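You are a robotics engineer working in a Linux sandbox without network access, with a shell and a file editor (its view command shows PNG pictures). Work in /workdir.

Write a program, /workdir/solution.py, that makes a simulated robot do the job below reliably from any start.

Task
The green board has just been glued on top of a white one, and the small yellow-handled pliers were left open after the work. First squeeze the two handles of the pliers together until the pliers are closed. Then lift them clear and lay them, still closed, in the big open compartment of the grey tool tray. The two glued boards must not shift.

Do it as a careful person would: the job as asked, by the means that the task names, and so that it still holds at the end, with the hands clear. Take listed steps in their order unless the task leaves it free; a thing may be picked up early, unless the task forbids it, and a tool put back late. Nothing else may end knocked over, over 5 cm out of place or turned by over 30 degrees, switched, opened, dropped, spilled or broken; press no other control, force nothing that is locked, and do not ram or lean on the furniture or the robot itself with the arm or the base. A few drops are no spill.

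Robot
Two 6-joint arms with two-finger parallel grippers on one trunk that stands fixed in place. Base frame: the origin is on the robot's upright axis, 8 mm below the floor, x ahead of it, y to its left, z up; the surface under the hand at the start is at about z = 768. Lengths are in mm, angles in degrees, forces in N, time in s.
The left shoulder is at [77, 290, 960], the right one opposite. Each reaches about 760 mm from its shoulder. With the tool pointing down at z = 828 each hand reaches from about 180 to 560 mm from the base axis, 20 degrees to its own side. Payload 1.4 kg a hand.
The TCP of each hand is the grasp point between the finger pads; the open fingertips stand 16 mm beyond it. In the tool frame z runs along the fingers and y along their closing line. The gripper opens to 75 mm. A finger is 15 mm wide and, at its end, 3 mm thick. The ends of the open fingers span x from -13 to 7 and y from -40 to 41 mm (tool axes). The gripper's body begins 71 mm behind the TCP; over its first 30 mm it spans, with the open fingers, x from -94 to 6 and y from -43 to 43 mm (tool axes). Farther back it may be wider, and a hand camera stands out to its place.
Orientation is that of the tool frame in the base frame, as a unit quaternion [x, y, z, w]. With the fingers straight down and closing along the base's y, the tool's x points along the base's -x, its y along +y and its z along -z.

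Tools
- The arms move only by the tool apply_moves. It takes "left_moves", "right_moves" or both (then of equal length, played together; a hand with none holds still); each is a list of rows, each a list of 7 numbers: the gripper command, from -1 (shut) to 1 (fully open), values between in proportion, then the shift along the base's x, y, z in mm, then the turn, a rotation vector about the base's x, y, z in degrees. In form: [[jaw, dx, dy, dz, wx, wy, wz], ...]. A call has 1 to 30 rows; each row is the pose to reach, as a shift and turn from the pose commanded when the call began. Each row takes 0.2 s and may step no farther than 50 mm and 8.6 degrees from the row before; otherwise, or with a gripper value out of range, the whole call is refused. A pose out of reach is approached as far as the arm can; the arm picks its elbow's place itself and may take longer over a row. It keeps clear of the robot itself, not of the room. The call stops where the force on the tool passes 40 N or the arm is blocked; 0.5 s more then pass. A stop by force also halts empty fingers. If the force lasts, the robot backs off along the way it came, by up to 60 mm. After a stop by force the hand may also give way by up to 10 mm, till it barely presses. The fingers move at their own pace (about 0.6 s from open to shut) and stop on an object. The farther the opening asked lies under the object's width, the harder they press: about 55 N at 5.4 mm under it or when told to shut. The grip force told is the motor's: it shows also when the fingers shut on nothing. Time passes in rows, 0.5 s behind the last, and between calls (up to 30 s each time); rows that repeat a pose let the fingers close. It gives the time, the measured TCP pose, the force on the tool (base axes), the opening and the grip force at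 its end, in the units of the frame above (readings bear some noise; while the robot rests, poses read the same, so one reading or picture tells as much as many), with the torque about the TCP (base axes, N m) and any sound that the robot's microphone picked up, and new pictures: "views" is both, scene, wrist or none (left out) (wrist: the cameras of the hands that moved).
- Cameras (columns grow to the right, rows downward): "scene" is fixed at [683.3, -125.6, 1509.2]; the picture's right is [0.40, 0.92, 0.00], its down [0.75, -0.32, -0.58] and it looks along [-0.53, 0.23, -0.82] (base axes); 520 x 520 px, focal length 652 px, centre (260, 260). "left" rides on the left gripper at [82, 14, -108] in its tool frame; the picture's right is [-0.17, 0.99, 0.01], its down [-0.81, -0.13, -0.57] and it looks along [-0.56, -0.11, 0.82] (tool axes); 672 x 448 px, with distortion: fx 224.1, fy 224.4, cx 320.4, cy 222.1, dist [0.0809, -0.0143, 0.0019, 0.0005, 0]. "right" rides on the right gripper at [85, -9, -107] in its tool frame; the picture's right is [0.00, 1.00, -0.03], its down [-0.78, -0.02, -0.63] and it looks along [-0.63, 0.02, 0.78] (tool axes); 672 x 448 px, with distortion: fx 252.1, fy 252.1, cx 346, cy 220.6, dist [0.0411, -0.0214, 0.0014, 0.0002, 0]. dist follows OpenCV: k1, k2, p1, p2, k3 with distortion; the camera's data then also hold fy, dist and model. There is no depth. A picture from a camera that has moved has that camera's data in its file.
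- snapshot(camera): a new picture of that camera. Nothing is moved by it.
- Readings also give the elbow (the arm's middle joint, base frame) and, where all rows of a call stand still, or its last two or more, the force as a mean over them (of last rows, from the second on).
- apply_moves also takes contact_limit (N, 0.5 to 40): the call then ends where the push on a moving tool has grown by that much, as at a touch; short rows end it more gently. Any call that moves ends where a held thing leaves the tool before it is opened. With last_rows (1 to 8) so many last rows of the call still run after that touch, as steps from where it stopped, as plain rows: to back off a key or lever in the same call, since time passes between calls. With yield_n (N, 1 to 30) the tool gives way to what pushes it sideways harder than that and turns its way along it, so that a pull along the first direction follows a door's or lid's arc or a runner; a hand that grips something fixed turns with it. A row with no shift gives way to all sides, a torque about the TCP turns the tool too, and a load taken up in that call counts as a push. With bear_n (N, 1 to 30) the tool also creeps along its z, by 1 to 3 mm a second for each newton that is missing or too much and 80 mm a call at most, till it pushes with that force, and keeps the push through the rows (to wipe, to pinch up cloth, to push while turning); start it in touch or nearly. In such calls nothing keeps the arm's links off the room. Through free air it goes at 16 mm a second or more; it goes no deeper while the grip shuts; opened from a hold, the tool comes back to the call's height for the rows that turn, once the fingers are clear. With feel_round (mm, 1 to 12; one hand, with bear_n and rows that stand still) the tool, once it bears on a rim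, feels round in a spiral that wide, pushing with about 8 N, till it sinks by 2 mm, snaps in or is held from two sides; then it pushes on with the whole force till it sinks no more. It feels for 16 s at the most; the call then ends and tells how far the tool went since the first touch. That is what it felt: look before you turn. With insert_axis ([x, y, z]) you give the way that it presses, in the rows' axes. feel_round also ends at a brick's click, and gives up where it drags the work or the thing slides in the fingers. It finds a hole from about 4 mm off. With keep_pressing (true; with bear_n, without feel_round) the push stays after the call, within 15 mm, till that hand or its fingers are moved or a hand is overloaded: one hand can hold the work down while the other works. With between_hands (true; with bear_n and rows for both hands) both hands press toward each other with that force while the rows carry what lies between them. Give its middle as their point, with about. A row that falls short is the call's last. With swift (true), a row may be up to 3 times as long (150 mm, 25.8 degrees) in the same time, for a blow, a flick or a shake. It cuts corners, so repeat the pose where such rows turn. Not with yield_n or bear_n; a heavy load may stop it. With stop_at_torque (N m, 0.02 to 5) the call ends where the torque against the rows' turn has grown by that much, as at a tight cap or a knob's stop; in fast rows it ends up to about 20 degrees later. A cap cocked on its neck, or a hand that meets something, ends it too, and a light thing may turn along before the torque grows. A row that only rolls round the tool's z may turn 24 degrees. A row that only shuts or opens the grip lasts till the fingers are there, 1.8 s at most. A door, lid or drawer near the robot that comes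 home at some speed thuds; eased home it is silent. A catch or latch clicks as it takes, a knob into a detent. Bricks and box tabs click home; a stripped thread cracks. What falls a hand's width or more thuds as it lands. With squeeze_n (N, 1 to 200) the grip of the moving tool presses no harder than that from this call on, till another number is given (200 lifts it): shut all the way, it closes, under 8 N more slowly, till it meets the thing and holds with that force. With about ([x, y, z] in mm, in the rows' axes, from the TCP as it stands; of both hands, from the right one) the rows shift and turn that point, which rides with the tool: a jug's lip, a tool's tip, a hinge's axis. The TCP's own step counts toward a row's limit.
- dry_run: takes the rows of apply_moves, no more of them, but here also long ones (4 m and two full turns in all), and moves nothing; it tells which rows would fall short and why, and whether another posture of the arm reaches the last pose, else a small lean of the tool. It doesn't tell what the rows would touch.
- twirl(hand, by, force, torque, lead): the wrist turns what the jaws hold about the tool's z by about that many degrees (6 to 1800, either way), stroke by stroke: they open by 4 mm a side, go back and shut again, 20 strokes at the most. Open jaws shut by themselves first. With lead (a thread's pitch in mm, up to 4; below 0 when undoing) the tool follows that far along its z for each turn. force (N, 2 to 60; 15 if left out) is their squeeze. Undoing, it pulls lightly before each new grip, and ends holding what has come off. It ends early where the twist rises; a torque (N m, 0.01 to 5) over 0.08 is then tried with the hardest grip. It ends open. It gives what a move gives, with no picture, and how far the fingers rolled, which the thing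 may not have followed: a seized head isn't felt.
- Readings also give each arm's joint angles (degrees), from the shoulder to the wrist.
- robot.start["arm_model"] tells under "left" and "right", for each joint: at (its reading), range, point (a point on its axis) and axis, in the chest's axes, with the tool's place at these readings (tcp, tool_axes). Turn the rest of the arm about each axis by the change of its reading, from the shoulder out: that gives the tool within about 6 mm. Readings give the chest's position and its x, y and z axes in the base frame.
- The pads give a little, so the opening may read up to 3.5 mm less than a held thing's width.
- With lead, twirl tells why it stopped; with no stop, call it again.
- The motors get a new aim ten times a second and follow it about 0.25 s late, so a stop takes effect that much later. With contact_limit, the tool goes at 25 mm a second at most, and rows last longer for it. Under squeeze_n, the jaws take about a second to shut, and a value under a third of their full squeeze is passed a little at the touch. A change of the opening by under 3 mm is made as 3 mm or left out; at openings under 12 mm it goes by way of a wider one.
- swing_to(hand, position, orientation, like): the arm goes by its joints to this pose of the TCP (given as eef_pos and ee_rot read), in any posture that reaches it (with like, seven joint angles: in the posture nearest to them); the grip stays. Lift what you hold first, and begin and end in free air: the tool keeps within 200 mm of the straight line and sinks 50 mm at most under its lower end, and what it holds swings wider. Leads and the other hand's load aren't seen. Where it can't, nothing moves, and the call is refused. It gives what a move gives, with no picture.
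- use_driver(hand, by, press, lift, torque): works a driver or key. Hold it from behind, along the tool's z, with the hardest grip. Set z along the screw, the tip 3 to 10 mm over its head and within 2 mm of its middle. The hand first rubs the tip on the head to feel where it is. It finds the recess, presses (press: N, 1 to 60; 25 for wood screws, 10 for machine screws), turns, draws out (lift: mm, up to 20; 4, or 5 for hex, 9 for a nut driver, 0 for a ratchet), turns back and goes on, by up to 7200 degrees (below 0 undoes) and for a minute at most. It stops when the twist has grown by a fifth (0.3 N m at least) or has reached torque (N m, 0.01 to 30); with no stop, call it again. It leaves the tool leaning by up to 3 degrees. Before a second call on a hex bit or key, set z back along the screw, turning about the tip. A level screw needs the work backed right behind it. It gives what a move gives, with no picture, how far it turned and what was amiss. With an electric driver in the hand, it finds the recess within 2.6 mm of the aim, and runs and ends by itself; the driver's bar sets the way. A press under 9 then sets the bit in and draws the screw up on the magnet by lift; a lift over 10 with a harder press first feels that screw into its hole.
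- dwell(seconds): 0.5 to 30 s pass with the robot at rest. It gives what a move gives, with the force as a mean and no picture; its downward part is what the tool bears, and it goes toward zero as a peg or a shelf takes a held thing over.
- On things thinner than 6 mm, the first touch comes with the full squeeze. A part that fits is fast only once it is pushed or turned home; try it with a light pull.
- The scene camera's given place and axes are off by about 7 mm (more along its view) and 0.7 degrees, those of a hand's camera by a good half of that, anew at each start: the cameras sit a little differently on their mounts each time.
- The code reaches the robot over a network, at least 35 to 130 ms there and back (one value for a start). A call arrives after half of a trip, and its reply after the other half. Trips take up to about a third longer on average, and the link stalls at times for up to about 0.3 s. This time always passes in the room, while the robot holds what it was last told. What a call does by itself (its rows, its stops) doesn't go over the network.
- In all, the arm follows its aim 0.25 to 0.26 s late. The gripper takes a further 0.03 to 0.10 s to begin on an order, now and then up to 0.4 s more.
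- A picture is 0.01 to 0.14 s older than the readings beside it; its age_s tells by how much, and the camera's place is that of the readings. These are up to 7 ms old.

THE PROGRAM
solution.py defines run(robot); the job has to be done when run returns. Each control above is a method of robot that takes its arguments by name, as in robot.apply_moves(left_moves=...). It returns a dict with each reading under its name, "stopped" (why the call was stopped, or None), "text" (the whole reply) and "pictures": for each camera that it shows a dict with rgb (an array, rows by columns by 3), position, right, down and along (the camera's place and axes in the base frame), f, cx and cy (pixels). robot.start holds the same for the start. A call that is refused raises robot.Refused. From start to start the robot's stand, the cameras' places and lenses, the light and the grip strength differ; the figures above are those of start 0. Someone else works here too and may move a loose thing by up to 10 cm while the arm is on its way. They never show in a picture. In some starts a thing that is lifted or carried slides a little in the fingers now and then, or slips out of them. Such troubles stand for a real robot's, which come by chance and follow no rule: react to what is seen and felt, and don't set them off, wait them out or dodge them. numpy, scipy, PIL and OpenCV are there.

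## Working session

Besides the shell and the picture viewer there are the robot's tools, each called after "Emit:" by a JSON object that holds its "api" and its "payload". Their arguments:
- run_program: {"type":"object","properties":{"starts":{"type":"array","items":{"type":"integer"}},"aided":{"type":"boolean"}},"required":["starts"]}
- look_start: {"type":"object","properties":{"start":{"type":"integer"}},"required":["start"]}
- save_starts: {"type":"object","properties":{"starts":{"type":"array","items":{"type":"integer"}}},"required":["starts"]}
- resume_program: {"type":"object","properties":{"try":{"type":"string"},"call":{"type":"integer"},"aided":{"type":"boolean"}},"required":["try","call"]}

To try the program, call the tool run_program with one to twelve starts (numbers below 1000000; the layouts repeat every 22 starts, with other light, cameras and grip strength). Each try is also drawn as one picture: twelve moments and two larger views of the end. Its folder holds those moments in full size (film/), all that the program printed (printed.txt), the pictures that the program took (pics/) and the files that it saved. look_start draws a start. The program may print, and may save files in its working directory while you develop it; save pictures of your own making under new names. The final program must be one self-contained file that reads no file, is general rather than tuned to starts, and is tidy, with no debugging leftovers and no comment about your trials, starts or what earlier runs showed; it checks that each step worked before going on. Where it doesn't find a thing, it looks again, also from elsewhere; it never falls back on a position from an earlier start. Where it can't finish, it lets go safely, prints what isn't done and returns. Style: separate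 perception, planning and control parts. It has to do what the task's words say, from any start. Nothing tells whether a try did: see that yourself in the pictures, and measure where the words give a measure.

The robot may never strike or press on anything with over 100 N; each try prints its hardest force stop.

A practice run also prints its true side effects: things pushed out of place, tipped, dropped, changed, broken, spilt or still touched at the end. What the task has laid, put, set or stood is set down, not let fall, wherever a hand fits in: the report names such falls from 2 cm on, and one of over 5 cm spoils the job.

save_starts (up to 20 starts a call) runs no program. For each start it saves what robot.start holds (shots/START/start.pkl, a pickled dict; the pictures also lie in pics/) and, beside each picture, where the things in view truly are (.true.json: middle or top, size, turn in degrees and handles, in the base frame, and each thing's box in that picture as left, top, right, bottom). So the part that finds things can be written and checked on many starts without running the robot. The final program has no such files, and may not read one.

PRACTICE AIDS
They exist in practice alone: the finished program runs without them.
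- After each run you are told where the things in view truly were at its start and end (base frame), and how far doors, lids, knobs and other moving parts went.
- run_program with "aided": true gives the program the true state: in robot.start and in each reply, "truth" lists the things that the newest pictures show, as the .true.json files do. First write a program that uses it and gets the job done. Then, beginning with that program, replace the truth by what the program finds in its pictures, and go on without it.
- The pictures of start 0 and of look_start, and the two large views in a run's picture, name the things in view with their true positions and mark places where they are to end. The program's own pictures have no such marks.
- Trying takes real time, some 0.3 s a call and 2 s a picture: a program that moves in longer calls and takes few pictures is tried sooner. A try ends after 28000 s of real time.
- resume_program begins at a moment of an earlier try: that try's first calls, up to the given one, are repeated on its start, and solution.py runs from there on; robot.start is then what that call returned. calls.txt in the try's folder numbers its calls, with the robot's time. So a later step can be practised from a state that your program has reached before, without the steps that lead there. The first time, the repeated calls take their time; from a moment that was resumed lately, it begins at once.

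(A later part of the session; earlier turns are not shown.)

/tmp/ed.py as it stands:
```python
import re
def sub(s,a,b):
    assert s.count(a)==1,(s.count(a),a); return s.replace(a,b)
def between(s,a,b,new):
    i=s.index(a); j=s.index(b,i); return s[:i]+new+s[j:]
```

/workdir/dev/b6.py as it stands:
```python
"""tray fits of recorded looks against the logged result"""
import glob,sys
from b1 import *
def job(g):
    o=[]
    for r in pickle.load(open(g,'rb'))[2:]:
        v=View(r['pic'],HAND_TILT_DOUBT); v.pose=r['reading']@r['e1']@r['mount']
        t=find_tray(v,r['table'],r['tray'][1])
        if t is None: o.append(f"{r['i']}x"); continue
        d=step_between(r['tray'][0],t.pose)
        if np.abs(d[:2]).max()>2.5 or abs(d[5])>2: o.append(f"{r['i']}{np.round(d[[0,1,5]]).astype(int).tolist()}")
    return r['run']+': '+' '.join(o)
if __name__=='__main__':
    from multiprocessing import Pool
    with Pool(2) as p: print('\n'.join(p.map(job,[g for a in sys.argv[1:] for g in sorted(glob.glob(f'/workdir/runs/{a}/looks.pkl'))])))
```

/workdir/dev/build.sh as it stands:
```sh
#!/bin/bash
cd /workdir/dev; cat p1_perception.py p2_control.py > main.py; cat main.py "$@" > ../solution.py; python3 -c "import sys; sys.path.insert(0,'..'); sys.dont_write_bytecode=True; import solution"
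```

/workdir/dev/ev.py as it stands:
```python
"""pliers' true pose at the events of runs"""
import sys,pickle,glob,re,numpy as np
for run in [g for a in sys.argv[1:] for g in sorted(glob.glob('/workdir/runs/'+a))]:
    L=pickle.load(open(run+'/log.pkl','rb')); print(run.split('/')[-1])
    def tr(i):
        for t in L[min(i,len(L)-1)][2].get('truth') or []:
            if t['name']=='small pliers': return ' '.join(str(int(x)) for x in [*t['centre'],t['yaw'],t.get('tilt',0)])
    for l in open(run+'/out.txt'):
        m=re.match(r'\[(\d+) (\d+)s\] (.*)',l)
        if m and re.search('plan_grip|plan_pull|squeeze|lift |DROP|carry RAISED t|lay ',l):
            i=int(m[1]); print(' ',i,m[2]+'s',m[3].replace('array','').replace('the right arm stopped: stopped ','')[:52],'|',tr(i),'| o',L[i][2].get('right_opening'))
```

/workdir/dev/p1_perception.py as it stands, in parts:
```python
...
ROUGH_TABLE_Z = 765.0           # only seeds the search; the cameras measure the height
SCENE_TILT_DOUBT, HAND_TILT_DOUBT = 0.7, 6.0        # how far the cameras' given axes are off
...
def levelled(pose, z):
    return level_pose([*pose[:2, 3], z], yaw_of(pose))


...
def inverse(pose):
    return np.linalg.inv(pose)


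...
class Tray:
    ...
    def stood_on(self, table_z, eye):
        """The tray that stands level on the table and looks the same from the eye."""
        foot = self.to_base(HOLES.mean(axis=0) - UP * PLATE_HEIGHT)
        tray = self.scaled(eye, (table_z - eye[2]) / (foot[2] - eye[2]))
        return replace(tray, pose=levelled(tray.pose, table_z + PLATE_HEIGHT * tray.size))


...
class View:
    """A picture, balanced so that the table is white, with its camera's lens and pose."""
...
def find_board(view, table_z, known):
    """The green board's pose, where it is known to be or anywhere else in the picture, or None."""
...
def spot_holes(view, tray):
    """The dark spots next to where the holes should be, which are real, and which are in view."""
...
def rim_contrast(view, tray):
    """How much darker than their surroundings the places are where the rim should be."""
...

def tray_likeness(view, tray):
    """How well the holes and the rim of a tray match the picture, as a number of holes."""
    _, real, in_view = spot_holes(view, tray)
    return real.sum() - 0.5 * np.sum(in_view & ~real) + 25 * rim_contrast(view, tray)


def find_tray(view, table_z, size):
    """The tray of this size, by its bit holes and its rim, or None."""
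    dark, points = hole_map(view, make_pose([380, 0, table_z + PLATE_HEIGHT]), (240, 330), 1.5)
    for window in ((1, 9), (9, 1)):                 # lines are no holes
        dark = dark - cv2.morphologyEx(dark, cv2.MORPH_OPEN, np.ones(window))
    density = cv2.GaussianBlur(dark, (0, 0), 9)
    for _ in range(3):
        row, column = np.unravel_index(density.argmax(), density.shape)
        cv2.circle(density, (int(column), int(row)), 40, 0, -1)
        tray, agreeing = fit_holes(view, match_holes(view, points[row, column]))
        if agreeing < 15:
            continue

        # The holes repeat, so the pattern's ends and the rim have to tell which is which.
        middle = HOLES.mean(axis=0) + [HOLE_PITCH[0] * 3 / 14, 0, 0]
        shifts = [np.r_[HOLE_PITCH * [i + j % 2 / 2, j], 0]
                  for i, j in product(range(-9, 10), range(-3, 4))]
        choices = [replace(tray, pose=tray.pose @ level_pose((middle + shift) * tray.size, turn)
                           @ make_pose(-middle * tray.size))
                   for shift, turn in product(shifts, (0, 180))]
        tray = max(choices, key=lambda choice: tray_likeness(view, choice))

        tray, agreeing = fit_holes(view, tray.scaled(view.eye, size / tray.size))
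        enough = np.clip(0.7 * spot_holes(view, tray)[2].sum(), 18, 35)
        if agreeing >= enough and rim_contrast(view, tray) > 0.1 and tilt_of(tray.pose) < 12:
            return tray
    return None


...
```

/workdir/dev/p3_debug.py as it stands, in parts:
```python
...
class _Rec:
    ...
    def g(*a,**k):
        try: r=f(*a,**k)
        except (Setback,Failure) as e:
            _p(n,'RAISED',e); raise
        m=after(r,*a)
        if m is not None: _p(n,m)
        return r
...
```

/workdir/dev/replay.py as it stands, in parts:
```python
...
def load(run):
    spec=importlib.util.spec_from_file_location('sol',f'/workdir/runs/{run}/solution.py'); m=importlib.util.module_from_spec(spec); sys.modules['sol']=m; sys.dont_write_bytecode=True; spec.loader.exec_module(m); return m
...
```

View /tmp/a.png

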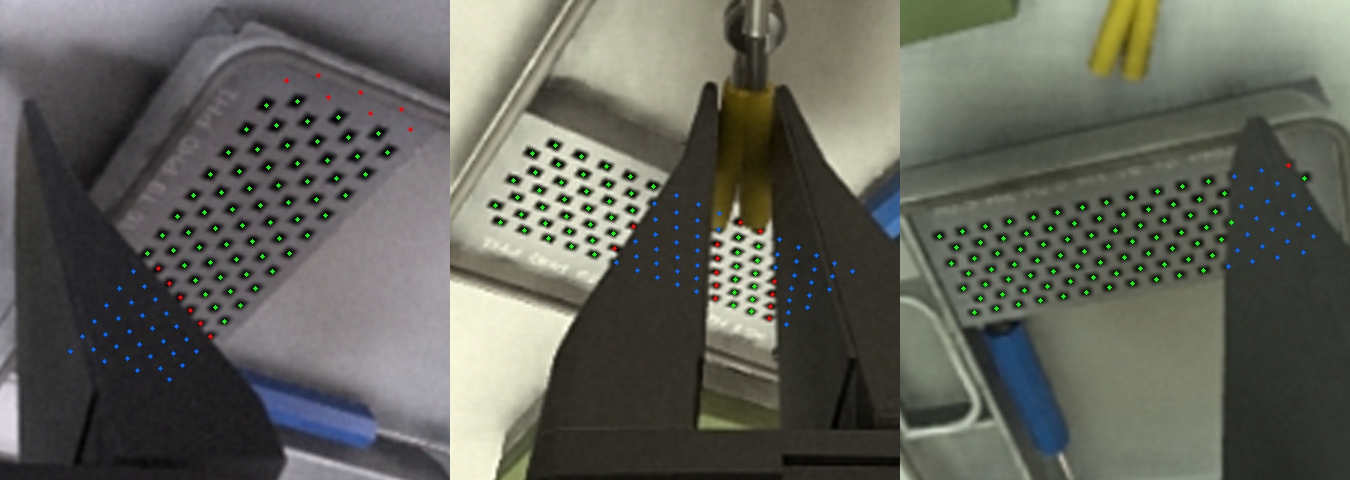

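```bash
cd /workdir/dev && python3 - <<'EOF'
import sys; sys.path.insert(0,'/tmp')
from ed import *
s=open('p1_perception.py').read()
s=between(s,'def tray_likeness','def find_tray','''def tray_likeness(view, tray, clearness):
    """How well the holes and the rim of a tray match the picture, as a number of holes.

    The clearer the picture shows holes, from 0 to 1, the more a missing one counts.
    """
    _, real, in_view = spot_holes(view, tray)
    return real.sum() - 2 * clearness * np.sum(in_view & ~real) + 25 * rim_contrast(view, tray)


''')
s=sub(s,'''        tray = max(choices, key=lambda choice: tray_likeness(view, choice))
''','''        _, real, in_view = spot_holes(view, tray)
        clearness = (real.sum() / np.sum(real | in_view)) ** 2
        tray = max(choices, key=lambda choice: tray_likeness(view, choice, clearness))
''')
open('p1_perception.py','w').write(s)
EOF
./build.sh p3_debug.py; time OMP_NUM_THREADS=1 python3 b6.py '03*' '028*'; cat > b8.py <<'EOF'
"""survey on the scene views of logged runs against the truth"""
import glob
from b1 import *
def job(g):
    L=pickle.load(open(g,'rb'))
    if len(L)<3 or L[2][0]!='snapshot' or not L[2][2].get('truth'): return ''
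    r=L[2][2]; v=View(r['pictures']['scene'],SCENE_TILT_DOUBT); T={t['name'].split()[-1]:t for t in r['truth'] if 'centre' in t and 'yaw' in t}
    b=find_board(v,ROUGH_TABLE_Z,None)
    if b is None: return g[14:25]+' NOBOARD'
    B=levelled(b,b[2,3]); v.pose=B@inverse(b)@v.pose; t=find_tray(v,b[2,3]-24,1.0)
    if t is None: return g[14:25]+' NOTRAY'
    t=t.stood_on(b[2,3]-24,v.eye); d=(t.pose-B)[:2,3]-(np.array(T['tray']['centre'])-T['cover']['centre'])[:2]
    return f'{np.abs(d).max():.0f}'
if __name__=='__main__':
    from multiprocessing import Pool
    with Pool(2) as p: print(*p.map(job,[g for a in sys.argv[1:] for g in sorted(glob.glob(f'/workdir/runs/{a}/log.pkl'))]))
EOF
OMP_NUM_THREADS=1 python3 b8.py '02[1789]*' '03*'
```

```text
030_start44: 64x
030_start47: 
030_start48: 93[9, 14, 0]
030_start49: 
031_start49: 
031_start52: 
031_start53: 39[8, 0, 0] 41[8, 0, 0] 43[8, 0, 0] 61[8, 0, 0] 79[8, 0, 0] 85[8, 0, 0] 91[8, 0, 0] 93[8, 0, 0] 95[8, 0, 0] 97[8, 0, 0] 126[8, 0, 0] 132[8, 0, 0] 138[8, 0, 0] 144[8, 0, 0] 159[8, 0, 0]
031_start54: 
031_start55: 
031_start56: 35x 66x 68x 104[-38, 1, 0] 109x 111x 113x 150x
031_start57: 
031_start58: 
028_start32: 
028_start34: 
021_start23 NOTRAY 4 2 0 3 3 1 1 4 2 3 2 3 1 2 2 028_start33 NOTRAY 1 2 2 3 3 1 1 1 3 0 3 2 1 0 1 030_start50 NOBOARD 0 1 0 3 2 1 2 4 1
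real	4m15.668s
user	7m45.515s
sys	0m1.061s
```

```bash
cd /workdir/dev && grep -h survey ../runs/021_start23/out.txt ../runs/028_start33/out.txt ../runs/030_start50/out.txt | cut -c1-30; grep -e '^\[3[469] .*look' -e '^\[4[13] .*look' ../runs/031_start53/out.txt | cut -c1-60; for r in 031_start52 031_start53 031_start56 031_start57 031_start54 031_start58 031_start49; do grep -m1 plan_laying ../runs/$r/out.txt | cut -c1-70; python3 ev.py $r | grep DROP; done
```

```text
[4 9s] survey [ 390.6 -122.3  
[4 10s] survey [ 413.3 -152.4 
[4 6s] survey [ 419.5 -147.   
[34 60s] look True err [-4.3 -2.2 -6.5  2.6 -0.5  0.3] tips 
[36 63s] look True err [-4.4 -3.4 -6.7  2.4  0.3  0. ] tips 
[39 69s] look True err [ 3.4 -2.5 -6.   2.4  0.4  0.2] tips 
[41 73s] look True err [ 4.6 -3.8 -5.8  2.4  0.6  0.1] tips 
[43 77s] look True err [ 4.7 -4.2 -5.7  2.5  0.5 -0. ] tips 
[28 47s] plan_laying [286.7  78.7 784.4] heading 53 tilt 0.6
  30 56s DROP 85 | 355 -94 774 -122 179 | o 0.0
[27 45s] plan_laying [264.1  81.7 777. ] heading 52 tilt 0.3
  29 54s DROP 75 | 274 -87 765 -105 179 | o 0.0
[52 90s] plan_laying [303.4  20.3 763. ] heading 49 tilt 0.3
  54 100s DROP 61 | 281 -150 756 -62 179 | o 0.0
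[28 46s] plan_laying [309.1  48.7 775.2] heading 62 tilt 0.5
  30 54s DROP 69 | 399 -111 785 -28 154 | o 0.0
[29 46s] plan_laying [267.7  45.5 781.6] heading 55 tilt 0.3
  31 55s DROP 89 | 308 -111 789 180 1 | o 0.0
[28 46s] plan_laying [313.7 147.1 778.1] heading 121 tilt 2.3
  30 55s DROP 101 | 366 0 783 -168 1 | o 0.0
[31 50s] plan_laying [261.7  88.1 789.4] heading 63 tilt 0.9
  33 60s DROP 85 | 325 -88 790 -171 1 | o 0.0
```

```bash
cd /workdir/dev && wc -l p1_perception.py p2_control.py && cat build.sh && cat p2_control.py
```

```text
  613 p1_perception.py
  747 p2_control.py
 1360 total
#!/bin/bash
cd /workdir/dev; cat p1_perception.py p2_control.py > main.py; cat main.py "$@" > ../solution.py; python3 -c "import sys; sys.path.insert(0,'..'); sys.dont_write_bytecode=True; import solution"


# ===================================================================== planning

TIP_CLEARANCE = 2.0             # the fingers' least distance from the green board's top
BOARD_MARGIN = 4.0              # and from its sides
GRIP_DISTANCES = (BALANCE_POINT, 27, 36, 44, 52)        # from the pivot, the best first
NOSE_GRIP = -22
DEEPEST_GRIP = 8.0              # of the fingertips below the handles' axis
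STEEPEST_HAND = 18.0            # how far the hand tilts to follow the pliers
SQUEEZE_FORCE, HOLD_FORCE = 50.0, 5.0
LONGEST_PULL = 25.0
LIFT_HEIGHT = 50.0
CARRY_HEIGHT = 44.0             # of the held pliers' underside above the table, over the tray
LOOK_HEIGHT = 95.0              # of the fingertips above the table


@dataclass
class Bench:
    """What is known of the work place."""
    table_z: float = ROUGH_TABLE_Z
    board: np.ndarray = None
    tray: Tray = None
    screwdriver: np.ndarray = None

    def board_distance(self, points):
        return box_distance(transform(inverse(self.board), points), 0, BOARD_HALF)

    def tray_distance(self, points):
        return box_distance(self.tray.from_base(points), 0, RIM_HALF + RIM_WIDTH / 2)

    def screwdriver_distance(self, spots):
        """Distance of points in the tray's frame from the screwdriver's side."""
        if self.screwdriver is None:
            return np.full(spots.shape[:-1], np.inf)
        return np.linalg.norm(spots[..., None, :2] - self.screwdriver, axis=-1).min(axis=-1) - SCREWDRIVER_RADIUS

    def room_in_bay(self, spots):
        """How much room points in the tray's frame have in the big compartment."""
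        return np.minimum(-box_distance(spots, BAY_MIDDLE, BAY_HALF),
                          self.screwdriver_distance(spots))

    def surface(self, points, margin=0.0):
        """The height of the highest thing within the margin of each point."""
        spots, inner_margin = self.tray.from_base(points), max(margin, 0)
        in_tray = np.select([self.room_in_bay(spots) > inner_margin,
                             box_distance(spots, BAY_MIDDLE, BAY_HALF) < -inner_margin,
                             box_distance(spots, PLATE_MIDDLE, PLATE_HALF) < -inner_margin],
                            [FLOOR_Z, FLOOR_Z + 2 * SCREWDRIVER_RADIUS, 0.0], RIM_Z)
        return np.select(
            [self.tray_distance(points) < margin, self.board_distance(points) < margin],
            [self.tray.pose[2, 3] + in_tray * self.tray.size, self.board[2, 3]], self.table_z)

    def finger_limit(self, points, margin=0.0):
        """How low a finger may go at each point. It may touch anything but the glued boards."""
        over_board = np.where(self.board_distance(points) < BOARD_MARGIN,
                              self.board[2, 3] + TIP_CLEARANCE, -np.inf)
        return np.maximum(self.surface(points, margin), over_board)

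    def room_under(self, points, margin):
        return np.min(points[:, 2] - self.finger_limit(points, margin))


class Reach:
    """Tells from the arm's model which poses, as the arm reads them, it reaches with ease."""

    JOINT_MARGINS = np.array([3, 3, 0, 24, 2, 3, 6])        # the elbow stays well bent
    GRIPPER_CORNERS = np.array(list(product((-94, 6), (-62, 62), [-71])))
    DECK_FRONT, DECK_TOP = 172.0, 900.0                     # the robot's own deck, with a margin

    def __init__(self, model, chest):
        self.start = np.array(model["at"], float)
        self.limits = np.array(model["range"], float).T + np.outer([1, -1], self.JOINT_MARGINS)
        self.points = transform(chest, model["point"])
        self.axes = np.array(model["axis"]) @ chest[:3, :3].T
        self.tool = chest @ make_pose(model["tcp"],
                                      Rotation.from_matrix(np.transpose(model["tool_axes"])))

    def _forward(self, angles):
        turns = Rotation.from_rotvec(self.axes * (angles - self.start)[:, None], degrees=True)
        chain, points, axes = np.eye(4), [], []
        for turn, point, axis in zip(turns.as_matrix(), self.points, self.axes):
            points.append(transform(chain, point))
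            axes.append(chain[:3, :3] @ axis)
            joint = np.eye(4)
            joint[:3, :3], joint[:3, 3] = turn, point - turn @ point
            chain = chain @ joint
        pose = chain @ self.tool
        return pose, np.c_[np.radians(np.cross(axes, pose[:3, 3] - points)), axes].T

    def reaches(self, pose):
        x, _, z = transform(pose, self.GRIPPER_CORNERS).T
        if np.any((x < self.DECK_FRONT) & (z < self.DECK_TOP)):
            return False
        angles = self.start
        for _ in range(20):
            now, jacobian = self._forward(angles)
            miss = step_between(now, pose)
            if np.abs(miss).max() < 0.1:
                angles = (angles + 180) % 360 - 180
                return np.all((self.limits[0] - 1e-6 <= angles) & (angles <= self.limits[1] + 1e-6))
            change = np.linalg.lstsq(jacobian, miss, rcond=None)[0]
            angles = angles + change / max(1.0, np.abs(change).max() / 25)
        return False

    def bearing(self, point):
        """The direction from the shoulder to a point."""
        x, y = point[:2] - self.points[0, :2]
        return np.degrees(np.arctan2(y, x))

    def heading(self, pose):
        """The hand's heading, counted so that the wrist can turn straight between two of them."""
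        bearing = self.bearing(pose[:3, 3])
        return bearing + (yaw_of(pose) - bearing) % 360 - 180

    def leaned(self, pose, error, most):
        """The pose leaned away from the shoulder just enough to be reached, or None."""
        across = level_pose([0, 0, 0], self.bearing(pose[:3, 3]))[:3, 1]
        for lean in np.arange(0, most + 0.1, 3):
            trial = stepped(pose, np.r_[0, 0, 0, -across * lean])
            if self.reaches(trial @ inverse(error)):
                return trial
        return None


def hand_pose(tips, heading):
    """The tool pointing down, its fingertips at a point, its camera looking along the heading."""
    return level_pose(tips, heading) @ step_pose([0, 0, TIP_END, 0, 180, 0])


def plan_looking(pliers, bench, arm, baseline):
    """Two hand poses from which the camera looks along the pliers, past the fingers."""
    middle = [*pliers.along(HANDLE_MIDDLE)[:2], bench.table_z + LOOK_HEIGHT]

    def poses(heading):
        return [hand_pose(transform(level_pose(middle, heading), [-22, aside, 0]), heading)
                for aside in (-baseline / 2, baseline / 2)]

    pairs = sorted((poses(yaw_of(pliers.pose) + turn) for turn in (0, 180)),
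                   key=lambda pair: abs(arm.turn_to(pair[0])))
    return next((pair for pair in pairs
                 if all(arm.reach.leaned(pose, arm.error, 24) is not None for pose in pair)),
                poses(arm.reach.bearing(middle)))


def finger_hull(opening):
    """Points round both fingers, in the tool frame."""
    return np.array([[x, side * (opening / 2 + part * (TIP_THICKNESS + FINGER_FLARE * h)), TIP_END - h]
                     for h in range(0, 29, 4) for side in (-1, 1) for part in (0, 1)
                     for x in (TIP_FRONT, TIP_BACK, TIP_BACK - FINGER_RAKE * h)])


def lowest_tip(tool, opening):
    return transform(tool, finger_hull(opening))[:, 2].min()


def settled(pliers, bench):
    """The pliers put exactly onto the surface under them, if they were seen lying flat on it."""
    ground = bench.surface(pliers.along(np.linspace(-5, HANDLE_MIDDLE, 6)))
    middle = pliers.along(HANDLE_MIDDLE)
    z = ground.max() + PIVOT_HEIGHT * pliers.size
    if np.ptp(ground) > 1 or not -10 < middle[2] - z < 4 or abs(pliers.slope) > 6:
        return pliers
    return replace(pliers, pose=levelled(pliers.pose, z))


def is_put_away(pliers, bench):
    """Whether the pliers lie shut on the floor of the big compartment."""
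    ends = bench.tray.from_base(pliers.along([-NOSE_LENGTH, HANDLE_TO]))
    return (pliers.shut and ends[:, 2].max() < FLOOR_Z + PIVOT_HEIGHT + 8
            and box_distance(ends, BAY_MIDDLE, BAY_HALF).max() < 0)


@dataclass
class Grip:
    """A place for the fingers at the pliers."""
    distance: float             # from the pivot, at size 1
    opening: float
    tool: np.ndarray            # the tool's pose in the pliers' frame

    @property
    def round_handles(self):
        return self.distance > HANDLE_FROM and self.opening > 0

    @property
    def holding_force(self):
        """Enough to keep the pliers level; a harder grip tends to roll the round handles over."""
        return min(HOLD_FORCE + 1.2 * abs(self.distance - BALANCE_POINT), SQUEEZE_FORCE)


def pose_at_pliers(pliers, arm, distance, turn, most_lean, roll=0.0):
    """The tool's pose with its fingertips level with the handles' axis, or None if out of reach.

    turn is 0 with the camera over the nose, 180 with it over the handles' ends.
    """
    slope = np.clip(pliers.slope, -STEEPEST_HAND, STEEPEST_HAND)
    line = make_pose(pliers.along(distance),
                     Rotation.from_euler("ZYX", [yaw_of(pliers.pose), -slope, roll], degrees=True))
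    pose = arm.reach.leaned(line @ hand_pose([0, 0, 0], turn), arm.error, most_lean)
    if pose is not None:
        pose[:3, 3] += line[:3, 3] - transform(pose, [0, 0, TIP_END])
    return pose


def plan_grip(pliers, bench, arm, handle_distances):
    """The best grip for which the arm reaches and the fingers have room, or None.

    Where a wall is too near the handles, the pliers are taken at the pivot or the nose.
    As a last resort a finger's flank may nudge the tray.
    """
    narrow = [0, NOSE_GRIP] if pliers.shut else [0]
    for distances, play, margin in ((handle_distances, 11, 4), (handle_distances, 6, 3),
                                    (handle_distances, 3.5, 0), (narrow, 3.5, 0),
                                    ([*handle_distances, *narrow], 3, -3.5)):
        for most_lean, turn, distance in product((0, 15), (0, 180), distances):
            pose = pose_at_pliers(pliers, arm, distance, turn, most_lean)
            if pose is None:
                continue
            opening = pliers.width_at(distance + PAD_REACH) + 2 * play
            room = bench.room_under(transform(pose, finger_hull(opening)), margin)
            if room > 2:
                pose = raised(pose, -min(room, DEEPEST_GRIP))
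                return Grip(distance, opening, inverse(pliers.pose) @ pose)
    return None


def roomier_place(pliers, bench):
    """The short level shift that takes the pliers away from walls."""
    pivot = pliers.along(0)
    shifts = np.array([[x, y, 0] for x, y in product(range(-110, 111, 2), repeat=2)])
    walls = KDTree(shifts[bench.finger_limit(pivot + shifts) > pivot[2] - 2])
    shifts = shifts[np.linalg.norm(shifts, axis=1) < LONGEST_PULL]
    parts, wanted = pliers.along([-NOSE_LENGTH, 0, 30, HANDLE_TO]) - pivot, [8, 20, 24, 20]
    lacking = np.max(wanted - walls.query(parts + shifts[:, None])[0], axis=1, initial=0)
    return shifts[np.argmin(lacking + 0.1 * np.linalg.norm(shifts, axis=1))]


def plan_pull(pliers, bench, arm):
    """How shut fingertips draw the pliers off a wall: a place just over them and a shift, or None."""
    shift = roomier_place(pliers, bench)
    away = -np.sign(shift @ pliers.pose[:3, 1])
    for most_lean, distance, roll, turn in product((0, 24), (50, 36, 0), (0, 10, 20), (0, 180)):
        pose = pose_at_pliers(pliers, arm, distance, turn, most_lean, roll * away)
        if pose is None or not shift.any():
            continue
        pose = raised(pose, PIVOT_HEIGHT * pliers.size)
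        if bench.room_under(transform(pose, finger_hull(0)), -2) > 0:
            return Grip(distance, 0.0, inverse(pliers.pose) @ raised(pose, 3)), shift
    return None


def plan_sidestep(held, bench, tool):
    """The level shift that keeps pliers which lie beside the boards from brushing them in the lift."""
    beside = underside(held, tool) < bench.board[2, 3] - 4 and 0 < bench.board_distance(tool[:3, 3]) < 70
    return np.r_[5 * beside * unit(tool[:2, 3] - bench.board[:2, 3]), 0, 0, 0, 0]


def plan_laying(held, bench, arm):
    """The tool pose that lays the held pliers where the compartment has most room, or None.

    held gives the pliers in the tool frame.
    """
    tray = bench.tray
    middle = (HANDLE_TO - NOSE_LENGTH) / 2 * held.size
    half_width = held.width_at(HANDLE_TO) / 2
    body = [[x * held.size, y, 0] for x, y in ((-NOSE_LENGTH, 0), (HANDLE_TO, half_width),
                                               (HANDLE_TO, -half_width))]
    shape = np.r_[body, transform(inverse(held.pose), finger_hull(2 * half_width + 12))]
    places = np.array([[*(BAY_MIDDLE + shift), FLOOR_Z]
                       for shift in product(np.arange(-30, 31, 3), repeat=2)])
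    best, best_score = None, -np.inf
    for yaw in range(0, 360, 10):
        turn = level_pose([0, 0, 0], yaw) @ make_pose([-middle, 0, PIVOT_HEIGHT * held.size])
        rooms = bench.room_in_bay(places[:, None] + transform(turn, shape) / tray.size).min(axis=1)
        upright = tray.pose @ make_pose(places[rooms.argmax()] * tray.size) @ turn @ inverse(held.pose)
        score = rooms.max() - 0.02 * abs(arm.turn_to(upright))
        if rooms.max() < 2 or score < best_score:
            continue
        pose = arm.reach.leaned(upright, arm.error, 24)
        if pose is None:
            continue
        laid = replace(held, pose=pose @ held.pose)
        score -= 0.3 * np.linalg.norm(step_between(upright, pose)[3:]) + 0.8 * abs(laid.slope)
        if score > best_score:
            floor = tray.to_base([0, 0, FLOOR_Z])[2]
            best, best_score = raised(pose, floor - underside(held, pose)), score
    return best


def underside(held, tool):
    """The height of the lowest point of the held pliers or of the fingers."""
    pliers = replace(held, pose=tool @ held.pose)
    heights = pliers.along([-NOSE_LENGTH, 0, HANDLE_TO])[:, 2]
    return min(np.min(heights - held.size * np.array([NOSE_RADIUS, PIVOT_HEIGHT, HANDLE_RADIUS])),
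               lowest_tip(tool, held.width_at(HANDLE_MIDDLE)) - 1)


# ====================================================================== control

FULL_OPENING, EMPTY_OPENING = 75.0, 0.5
TOUCH_LAG = 11.0                # the hand trails its aim by less than this in free air
DRAG_LAG = 25.0                 # and by less than this while it drags the pliers
ATTEMPTS = 10


class Setback(Exception):
    """A step didn't work; the job can go on with a fresh look."""


class Failure(Exception):
    """The job can't go on."""


class Arm:
    """One arm: the pose that it is told, the pose that it reads, and how wrong that reading is."""

    def __init__(self, robot, side):
< truncated lines 324-430 >
...his hand, with fresh readings."""
        self._play([self.aim], views="wrist")
        return self.reply["pictures"][self.side]

    def set_opening(self, opening, force=SQUEEZE_FORCE):
        self.asked_opening = min(opening, FULL_OPENING)
        self._play([self.aim] * 3, squeeze_n=float(force))


class Job:
    def __init__(self, robot):
        self.robot = robot
        self.arm = Arm(robot, "right")
        self.bench = Bench()
        self.mount = None           # the hand camera's pose in the tool frame
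        self.mount_agreement = 0.7  # what a picture of the fingers has to beat to tell the mount
        self.held = None            # the pliers in the tool frame, while they are held
        self.held_width = None
        self.setbacks = 0

    # ------------------------------------------------------------------ looking

    def scene_view(self):
        return View(self.robot.snapshot(camera="scene")["pictures"]["scene"], SCENE_TILT_DOUBT)

    def note_mount(self, view):
        """Measure how the camera sits on the hand, unless a clear picture has told that already."""
        if self.mount_agreement < 0.9 and self.arm.opening > FULL_OPENING - 5:
            tool, agreement = find_fingers(view, self.arm.reading, self.arm.opening)
            if agreement > self.mount_agreement:
                self.mount, self.mount_agreement = inverse(tool) @ view.pose, agreement

    def hand_view(self):
        """A picture from the hand, with the camera's pose as well as it is known."""
        arm = self.arm
        view = View(arm.take_picture(), HAND_TILT_DOUBT)
        self.note_mount(view)
        view.pose = arm.pose @ (inverse(arm.reading) @ view.pose if self.mount is None else self.mount)
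        return view

    def note_tray(self, view, tray):
        bench = self.bench
        bench.tray = tray.stood_on(bench.table_z, view.eye)
        line = find_screwdriver(view, bench.tray)
        bench.screwdriver = bench.screwdriver if line is None else line

    def place_hand(self, view, seen, known):
        """Correct the hand and its view so that a thing is seen where it is known to be.

        If the thing was moved, only its height and tilt count. Gives the correction.
        """
        moved = levelled(seen, known[2, 3])
        change = np.abs(step_between(known, moved))
        correction = (moved if change[:2].max() > 10 or change[5] > 3 else known) @ inverse(seen)
        self.arm.error = inverse(self.arm.reading) @ correction @ self.arm.pose
        view.pose = correction @ view.pose
        return correction

    def look(self):
        """Take a picture from the hand and place the hand by the tray or, next to it, the board.

        Gives the view and whether that worked.
        """
        bench, view = self.bench, self.hand_view()
        board = find_board(view, bench.table_z, bench.board)
        tray = find_tray(view, bench.table_z, bench.tray.size)
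        board_shows = board is not None and (not tray or share_table(board, tray))
        by_board = board_shows and bench.board_distance(self.arm.pose[:3, 3]) < (15 if tray else 80)
        if by_board:
            correction = self.place_hand(view, board, bench.board)
        elif tray:
            correction = self.place_hand(view, tray.pose, bench.tray.pose)
        else:
            return view, False
        if board_shows:
            bench.board = levelled(correction @ board, bench.board[2, 3])
        if tray:
            self.note_tray(view, replace(tray, pose=correction @ tray.pose))
        return view, True

    def look_from(self, pose, pace):
        """Go to a pose and look; if no landmark shows there, go on toward the tray's bit holes."""
        way = (self.bench.tray.to_base(HOLES.mean(axis=0)) - pose[:3, 3])[:2]
        for distance, height in ((0, 0), (45, 0), (90, 50)):
            self.arm.travel(stepped(pose, np.r_[unit(way) * distance, height, 0, 0, 0]), pace)
            view, placed = self.look()
            if placed:
                break
        return view, placed

    def search_views(self):
        """Ever new views of the table, from the scene camera and from the hand in several places."""
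        yield self.scene_view()
        for spot in ([330, -180], [340, -40], [320, 90], [430, -130], [330, -330]):
            self.rise(LOOK_HEIGHT + 30)
            tips = np.r_[spot, self.bench.table_z + LOOK_HEIGHT + 30]
            self.arm.travel(hand_pose(tips, self.arm.reach.bearing(tips) - 30))
            yield self.hand_view()
            yield self.scene_view()

    def survey(self):
        """Find the boards, which tell the table's height, and the tray."""
        bench = self.bench
        for view in self.search_views():
            board = find_board(view, bench.table_z, None)
            if board is not None:
                bench.board, bench.table_z = levelled(board, board[2, 3]), board[2, 3] - STACK_HEIGHT
                view.pose = bench.board @ inverse(board) @ view.pose
                if tray := find_tray(view, bench.table_z, 1.0):
                    return self.note_tray(view, tray)
        raise Failure("the boards or the tray can't be found")

    def spot_pliers(self, view):
        """The pliers as one view shows them, taken to lie on what is under them, or None."""
        z = self.bench.table_z + STACK_HEIGHT + PIVOT_HEIGHT
        sight = sight_handles(view, z)
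        if sight is None:
            return None
        z = float(self.bench.surface(sight.middle_at(z))) + PIVOT_HEIGHT
        like = Pliers(make_pose(sight.middle_at(z) - [HANDLE_MIDDLE, 0, 0]), 1.0, OPEN_SPREAD)
        return fit_pliers([sight], like, ["spread", "size"]) or like

    def measure_pliers(self, rough):
        """The pliers as two pictures from close by show them, or None."""
        arm, bench = self.arm, self.bench
        middle = rough.along(HANDLE_MIDDLE)
        sights = []
        for pose in plan_looking(rough, bench, arm, baseline=(70, 50, 90)[self.setbacks % 3]):
            view, _ = self.look_from(pose, pace=25)
            sights.append(sight_handles(view, middle[2]))
        if not all(sights) or self.mount is None:
            return None
        like = replace(rough, pose=make_pose(UP * crossing_height(*sights)))
        pliers = fit_pliers(sights, like, ["spread", "size", "height", "slope"])
        if pliers is None or not -3 < pliers.along(HANDLE_MIDDLE)[2] - bench.table_z < 70:
            return None
        return settled(pliers, bench)

    def find_pliers(self):
        """Search for the pliers from ever new places till they can be measured."""
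        for view in chain([self.hand_view()], self.search_views()):
            rough = self.spot_pliers(view)
            if rough and (pliers := self.measure_pliers(rough)):
                return pliers
        raise Failure("the pliers can't be found")

    def pliers_at_fingers(self, view, like, free):
        """The pliers as a view from the hand shows them between the fingers, or None."""
        sight = sight_handles(view, like.along(HANDLE_MIDDLE)[2])
        return sight and fit_pliers([between_fingers(sight, self.arm.pose, self.arm.opening)],
                                    like, free)

    def check_held(self, view):
        """Make sure that the pliers are still in the fingers, and note it if they have slid."""
        arm = self.arm
        if arm.opening < 0.6 * self.held_width:
            raise Setback("the pliers slipped")
        like = replace(self.held, pose=arm.pose @ self.held.pose)
        seen = self.pliers_at_fingers(view, like, ["slope"])
        if seen and 7 < np.abs(step_between(like.pose, seen.pose)).max() < 60:
            self.held = replace(seen, pose=inverse(arm.pose) @ seen.pose)

    # ------------------------------------------------------------------- acting

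    def rise(self, height):
        """Go straight up till the fingertips are at least this high above the table."""
        missing = self.bench.table_z + height + TIP_END - self.arm.pose[2, 3]
        if missing > TOUCH_LAG:
            self.arm.travel(raised(self.arm.pose, missing), pace=12)

    def approach(self, pliers, grip):
        """Bring the fingers down to the grip, looking after each stage; give the pliers as last seen."""
        arm, bench = self.arm, self.bench
        goal = pliers.pose @ grip.tool
        above = bench.table_z + STACK_HEIGHT + 45 - lowest_tip(goal, grip.opening)
        arm.asked_opening = grip.opening
        arm.travel(raised(goal, above + 20))
        arm.travel(raised(goal, above), pace=10)
        touched = False
        for _ in range(12):
            view, _ = self.look()
            if grip.round_handles:              # elsewhere the fingers hide them
                seen = self.pliers_at_fingers(view, pliers, ["spread", "size"])
                if not seen or np.abs(step_between(pliers.pose, seen.pose)).max() > 8:
                    raise Setback("the pliers aren't where they were")
                pliers = seen
            goal = pliers.pose @ grip.tool
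            miss = step_between(arm.pose, goal)
            tips = lowest_tip(arm.pose, grip.opening)
            height = tips - lowest_tip(goal, grip.opening)
            free = min(height, tips - bench.board[2, 3] - TIP_CLEARANCE) - 11
            lined_up = np.linalg.norm(miss[:2]) < 5 and np.abs(miss[3:]).max() < 3
            if free > 5:
                arm.shift(np.r_[miss[:2], -min(free, 25), miss[3:]], pace=5)
            elif lined_up and -0.9 < height < (3.5 if touched else 1.1):
                return pliers
            elif lined_up and height > 0 and not touched:
                touched = arm.lower(height, least_step=0.4, aside=miss[:2])
                arm.ease(to_lag=1.5)
            else:
                arm.shift([0, 0, 30 - free, 0, 0, 0])
                touched = False
        raise Setback("the hand doesn't settle at the pliers")

    def pull_free(self, pliers):
        """Draw the pliers away from a wall, so that the fingers have room beside them."""
        plan = plan_pull(pliers, self.bench, self.arm)
        if plan is None:
            raise Setback("the fingers can't get at the handles")
        grip, shift = plan
        self.approach(pliers, grip)
        self.arm.lower(3 * HANDLE_RADIUS, least_step=1.0)
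        self.arm.drag(shift)

    def squeeze(self, pliers, grip):
        """Shut the fingers on the pliers; if that is at the handles, make sure that they closed."""
        arm = self.arm
        pliers = self.approach(pliers, grip)
        closing = grip.round_handles and not pliers.shut
        if grip.round_handles:
            pliers = replace(pliers, spread=SHUT_SPREAD)
        arm.set_opening(0.0)
        excess = arm.opening + PAD_GIVE - pliers.width_at(grip.distance + PAD_REACH)
        if not -3 < excess < (1.3 if closing else 4) or arm.opening < EMPTY_OPENING:
            arm.set_opening(grip.opening)
            raise Setback("the pliers didn't close" if excess > 0 else "the fingers missed the pliers")
        arm.set_opening(0.0, grip.holding_force)
        self.held = replace(pliers, pose=inverse(arm.pose) @ pliers.pose)
        self.held_width = arm.opening

    def lift(self):
        arm = self.arm
        sidestep = plan_sidestep(self.held, self.bench, arm.pose)
        goal = raised(stepped(arm.pose, sidestep), LIFT_HEIGHT)
        if sidestep.any():
            arm.shift(sidestep)
        arm.travel(goal, pace=5)
        self.check_held(self.look()[0])

    def carry(self):
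        """Take the pliers over the big compartment; give the tool pose that lays them there."""
        arm, bench = self.arm, self.bench
        tray_in_place = False
        for _ in range(5):
            goal = plan_laying(self.held, bench, arm)
            if goal is None:
                raise Setback("the arm doesn't reach a free place in the compartment")
            aloft = raised(goal, bench.table_z + CARRY_HEIGHT - underside(self.held, goal))
            if tray_in_place:
                arm.travel(aloft, pace=10)
                return goal
            expected = bench.tray.pose
            view, placed = self.look_from(aloft, pace=15)
            self.check_held(view)
            tray_in_place = placed and np.linalg.norm(step_between(expected, bench.tray.pose)) < 20
        raise Setback("the tray isn't where it was")

    def lay(self, goal):
        """Bring the pliers down to the compartment's floor and leave them there."""
        arm = self.arm
        for height in (25, 12):
            arm.shift(step_between(arm.pose, raised(goal, height)), pace=5)
        self.check_held(self.hand_view())
        self.set_down()

    def set_down(self):
        """Lower the held pliers till they rest on what is under them, and open the fingers."""
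        arm, held, self.held = self.arm, self.held, None
        if held is None or arm.opening < EMPTY_OPENING:
            return
        try:
            arm.lower(underside(held, arm.pose) - self.bench.table_z + 3, least_step=1.0)
            arm.ease(to_lag=-3)
        finally:
            arm.set_opening(arm.opening + 14)

    def perform(self):
        """Do the job; return only when a fresh look shows that it is done."""
        self.note_mount(View(self.robot.start["pictures"]["right"], HAND_TILT_DOUBT))
        left = Arm(self.robot, "left")
        left.travel(hand_pose([270, 370, left.pose[2, 3]], 0), pace=35)
        self.survey()
        laid = False
        for _ in range(ATTEMPTS):
            try:
                self.rise(LOOK_HEIGHT)
                self.arm.set_opening(FULL_OPENING)
                pliers = self.find_pliers()
                grip = plan_grip(pliers, self.bench, self.arm,
                                 np.roll(GRIP_DISTANCES, -(self.setbacks // 2)))
                if is_put_away(pliers, self.bench) and (laid or grip is None):
                    return
                laid = False
                if grip is None:
                    self.pull_free(pliers)
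                    continue
                self.squeeze(pliers, grip)
                self.lift()
                self.lay(self.carry())
                laid = True
            except Setback as setback:
                print(f"Trying again: {setback}.")
                self.setbacks += 1
                with suppress(Setback):
                    self.set_down()
        raise Failure("too many attempts went wrong")

    def withdraw(self):
        """Leave the hand empty and clear of everything."""
        with suppress(Setback, self.robot.Refused):
            self.set_down()
        with suppress(Setback, self.robot.Refused):
            self.rise(LOOK_HEIGHT + 40)


def run(robot):
    job = Job(robot)
    try:
        job.perform()
        print("Done: the pliers lie closed in the tray's big compartment.")
    except (Failure, Setback, robot.Refused) as reason:
        print(f"Not done: the pliers don't lie closed in the tray, because {reason}.")
    finally:
        job.withdraw()
```

```bash
cd /workdir/dev && sed -n 318,435p p2_control.py; cat drop.py x.py p3_debug.py
```

```text
        self.robot, self.side, self.reply = robot, side, robot.start
        chest = make_pose(robot.start["chest position"],
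                          Rotation.from_matrix(np.transpose(robot.start["chest axes"])))
        self.reach = Reach(robot.start["arm_model"][side], chest)
        self.aim = self.reading
        self.error = np.eye(4)
        self.asked_opening = FULL_OPENING
        self.free_lag = 0.0         # as last measured while sinking through the air

    @property
    def reading(self):
        return make_pose(self.reply[f"{self.side}_eef_pos"],
                         Rotation.from_quat(self.reply[f"{self.side}_ee_rot"]))

    @property
    def pose(self):
        return self.reading @ self.error

    @property
    def opening(self):
        return self.reply[f"{self.side}_opening"]

    @property
    def lag(self):
        """How far the hand stays above the height that it is told."""
        return self.reading[2, 3] - self.aim[2, 3]

    @property
    def pull(self):
        """How far the place that it is told lies beside the hand."""
        return self.aim[:2, 3] - self.reading[:2, 3]

    def turn_to(self, pose):
        """The turn about the upright that leads to a pose the way the wrist allows."""
        return self.reach.heading(pose) - self.reach.heading(self.pose)

    def _play(self, aims, **options):
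        jaw = 2 * self.asked_opening / FULL_OPENING - 1
        for first in range(0, len(aims), 20):
            batch = aims[first:first + 20]
            rows = [[float(jaw), *step_between(self.aim, aim).tolist()] for aim in batch]
            self.reply = self.robot.apply_moves(**{f"{self.side}_moves": rows}, **options)
            if self.reply["stopped"] or "out of reach" in self.reply["text"]:
                self.aim = self.reading
                raise Setback(f"the arm stopped ({self.reply['stopped'] or 'out of reach'})")
            self.aim = batch[-1]

    def _glide(self, aims, pace):
        """Lead the aim through poses, by at most pace mm and 7 degrees a row."""
        rows = [self.aim]
        for aim in aims:
            start = rows[-1]
            step = step_between(start, aim)
            count = int(max(np.linalg.norm(step[:3]) / pace, np.linalg.norm(step[3:]) / 7)) + 1
            rows += [stepped(start, step * k / count) for k in range(1, count + 1)]
        self._play(rows[1:])

    def travel(self, goal, pace=25.0):
        """Go straight to a pose, turning the way the wrist allows and leaning where reach needs it."""
        start = self.pose
        swing = self.turn_to(goal)
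        rest = step_between(start, stepped(goal, [0, 0, 0, 0, 0, -swing]))
        count = int(max(np.linalg.norm(rest[:3]) / 60, abs(swing) / 27)) + 1
        aims = []
        for part in np.arange(1, count + 1) / count:
            pose = stepped(stepped(start, rest * part), [0, 0, 0, 0, 0, swing * part])
            pose = self.reach.leaned(pose, self.error, 45)
            if pose is None:
                raise Setback("a place is out of the arm's reach")
            aims.append(pose @ inverse(self.error))
        self._glide(aims, pace)

    def shift(self, step, pace=8.0):
        """Add a shift and a turn to the aim, so that the arm's present lag is allowed for."""
        self._glide([stepped(self.aim, step)], pace)

    def lower(self, depth, least_step, aside=(0, 0)):
        """Sink in ever smaller steps, steering by the readings; tell whether a touch ended it."""
        goal = self.reading[:3, 3] + [*aside, -depth]
        touch_lag = max(self.lag + 4, self.free_lag + 3, TOUCH_LAG)
        while (rest := self.reading[2, 3] - goal[2]) > least_step:
            if self.lag > touch_lag:
                return True
            miss = goal[:2] - self.reading[:2, 3]
            astray = np.linalg.norm(miss) if rest > 3 and np.linalg.norm(self.pull) < TOUCH_LAG else 0
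            steer = unit(miss) * min(0.7 * astray, 2) if astray > 0.7 else (0, 0)
            sink = np.clip((rest - 1) / 2, least_step, 1 if astray > 2 else 3)
            self.shift([*steer, -sink, 0, 0, 0], pace=2)
        self.free_lag = self.lag
        return False

    def drag(self, shift):
        """Shift sideways against light friction, and leave no sideways pull on the joints."""
        goal = self.reading[:2, 3] + shift[:2]
        for _ in range(20):
            rest = goal - self.reading[:2, 3]
            if rest @ shift[:2] < 0 or np.linalg.norm(self.pull) > DRAG_LAG:
                break
            self.shift([*3 * unit(rest + 4 * unit(shift[:2])), 0, 0, 0, 0], pace=2)
        self.shift([*-self.pull, 0, 0, 0, 0])

    def ease(self, to_lag):
        """Take the downward pull off the joints, so that they don't slip while the jaws move."""
        self.shift([0, 0, max(self.lag - to_lag, 2.5), 0, 0, 0])

    def take_picture(self):
        """A picture from this hand, with fresh readings."""
        self._play([self.aim], views="wrist")
        return self.reply["pictures"][self.side]

    def set_opening(self, opening, force=SQUEEZE_FORCE):
        self.asked_opening = min(opening, FULL_OPENING)
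        self._play([self.aim] * 3, squeeze_n=float(force))


class Job:
    def __init__(self, robot):
        self.robot = robot

# ---- induced drop
_carry=Job.carry; _play=Arm._play; _D={}
def _c(j):
    if 'd' not in _D:
        _D['d']=np.random.default_rng(int(abs(sum(j.robot.start['right_eef_pos']))*10)).uniform(*_RANGE); _D['on']=True
    return _carry(j)
def _pl(a,aims,**k):
    if _D.pop('on',None):
        n=sum(np.linalg.norm((x-a.aim)[:3,3])<_D['d'] for x in aims); aims=aims[:n+3]
        a.reply=a.robot.apply_moves(right_moves=[[-1.0 if i<n else -0.4,*step_between(a.aim,x).tolist()] for i,x in enumerate(aims)])
        a.aim=a.reading if a.reply['stopped'] else aims[-1]; a.set_opening(0); _p('DROP',round(_D['d'])); raise Setback('induced drop')
    return _play(a,aims,**k)
Job.carry=_c; Arm._play=_pl
_RANGE=(55,125)


# ---- development wrapper (not part of the final file)
import pickle as _pk, traceback as _tb
np.set_printoptions(precision=1, suppress=True, linewidth=200)
_SEEN={}; _OUT=[]; _LOG=[]; _T=[0.0]
ATTEMPTS=6
def _p(*a): _OUT.append(f'[{len(_LOG)-1} {_T[0]:.0f}s] '+' '.join(str(x) for x in a))
def _fp(p): return None if p is None else f'{p.pose[:3,3]} yaw {yaw_of(p.pose):.1f} slope {p.slope:.1f} size {p.size:.3f} spread {p.spread:.1f} '+('r%.1f c%.2f'%p.dbg if hasattr(p,'dbg') else '')
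class _Rec:
    def __init__(s,r): s._r=r; s.start=r.start; s.Refused=r.Refused; _LOG.append(('start',{},r.start))
    def __getattr__(s,n):
        def f(**k):
            r=getattr(s._r,n)(**k); _LOG.append((n,k,r)); _T[0]=r.get('time_s',_T[0])
            extra=[l for l in r['text'].split('\n') if not l.startswith(('left_','right_','chest','time_s','taken')) and 'joints allow' not in l]
            if extra or r['stopped']: _p('REPLY',r['stopped'],extra)
            return r
        return f
def _wrap(o,n,after):
    f=o[n] if isinstance(o,dict) else getattr(o,n)
    def g(*a,**k):
        try: r=f(*a,**k)
        except (Setback,Failure) as e:
            _p(n,'RAISED',e); raise
        m=after(r,*a)
        if m is not None: _p(n,m)
        return r
    if isinstance(o,dict): o[n]=g
    else: setattr(o,n,g)
_G=globals(); _I=np.eye(4)
_wrap(_G,'fit_pliers',lambda r,s,*a:f'{len(s)} {_fp(r)}')
_wrap(_G,'find_fingers',lambda r,v,t,o:f'{step_between(_I,inverse(t)@r[0])} {r[1]:.2f}')
_wrap(_G,'plan_grip',lambda r,*a:str(r and (int(r.distance),round(float(r.opening),1),transform(r.tool,[0,0,TIP_END]),round(yaw_of(r.tool)),round(tilt_of(r.tool)))))
_wrap(_G,'plan_pull',lambda r,*a:str(r and (r[0].distance,r[1])))
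_wrap(_G,'plan_laying',lambda r,*a:'none' if r is None else f'{r[:3,3]} heading {(yaw_of(r))%360-180:.0f} tilt {tilt_of(r):.1f}')
_wrap(Job,'look',lambda r,j,*a:f'{r[1]} err {step_between(j.arm.reading,j.arm.pose)} tips above table {transform(j.arm.pose,finger_hull(j.arm.opening))[:,2].min()-j.bench.table_z:.1f} tilt {tilt_of(j.arm.pose):.1f} lag {j.arm.lag:.1f} tcp {j.arm.pose[:3,3]}')
_wrap(Job,'survey',lambda r,j:f'{j.bench.board[:3,3]} tray {j.bench.tray.pose[:3,3]} {yaw_of(j.bench.tray.pose):.1f} {j.bench.tray.size:.3f}')
_wrap(Job,'check_held',lambda r,j,*a:f'opening {j.arm.opening} force {j.arm.reply["right_grasp_force"]} held {_fp(j.held)}')
_wrap(Arm,'lower',lambda r,a,d,*_:f'{d:.1f} {r} lag {a.lag:.1f} f {a.reply["right_wrist_force"]}')
_wrap(Arm,'drag',lambda r,a,d:f'{d}')
for _n in ('approach','squeeze','lift','carry','lay','pull_free','find_pliers'): _wrap(Job,_n,lambda *a:'ok')
_run=run
def run(robot):
    try: _run(_Rec(robot))
    except Exception: _p(_tb.format_exc()); print(_tb.format_exc())
    open('out.txt','w').write('\n'.join(_OUT)+'\n'); _pk.dump(_LOG,open('log.pkl','wb'))
```

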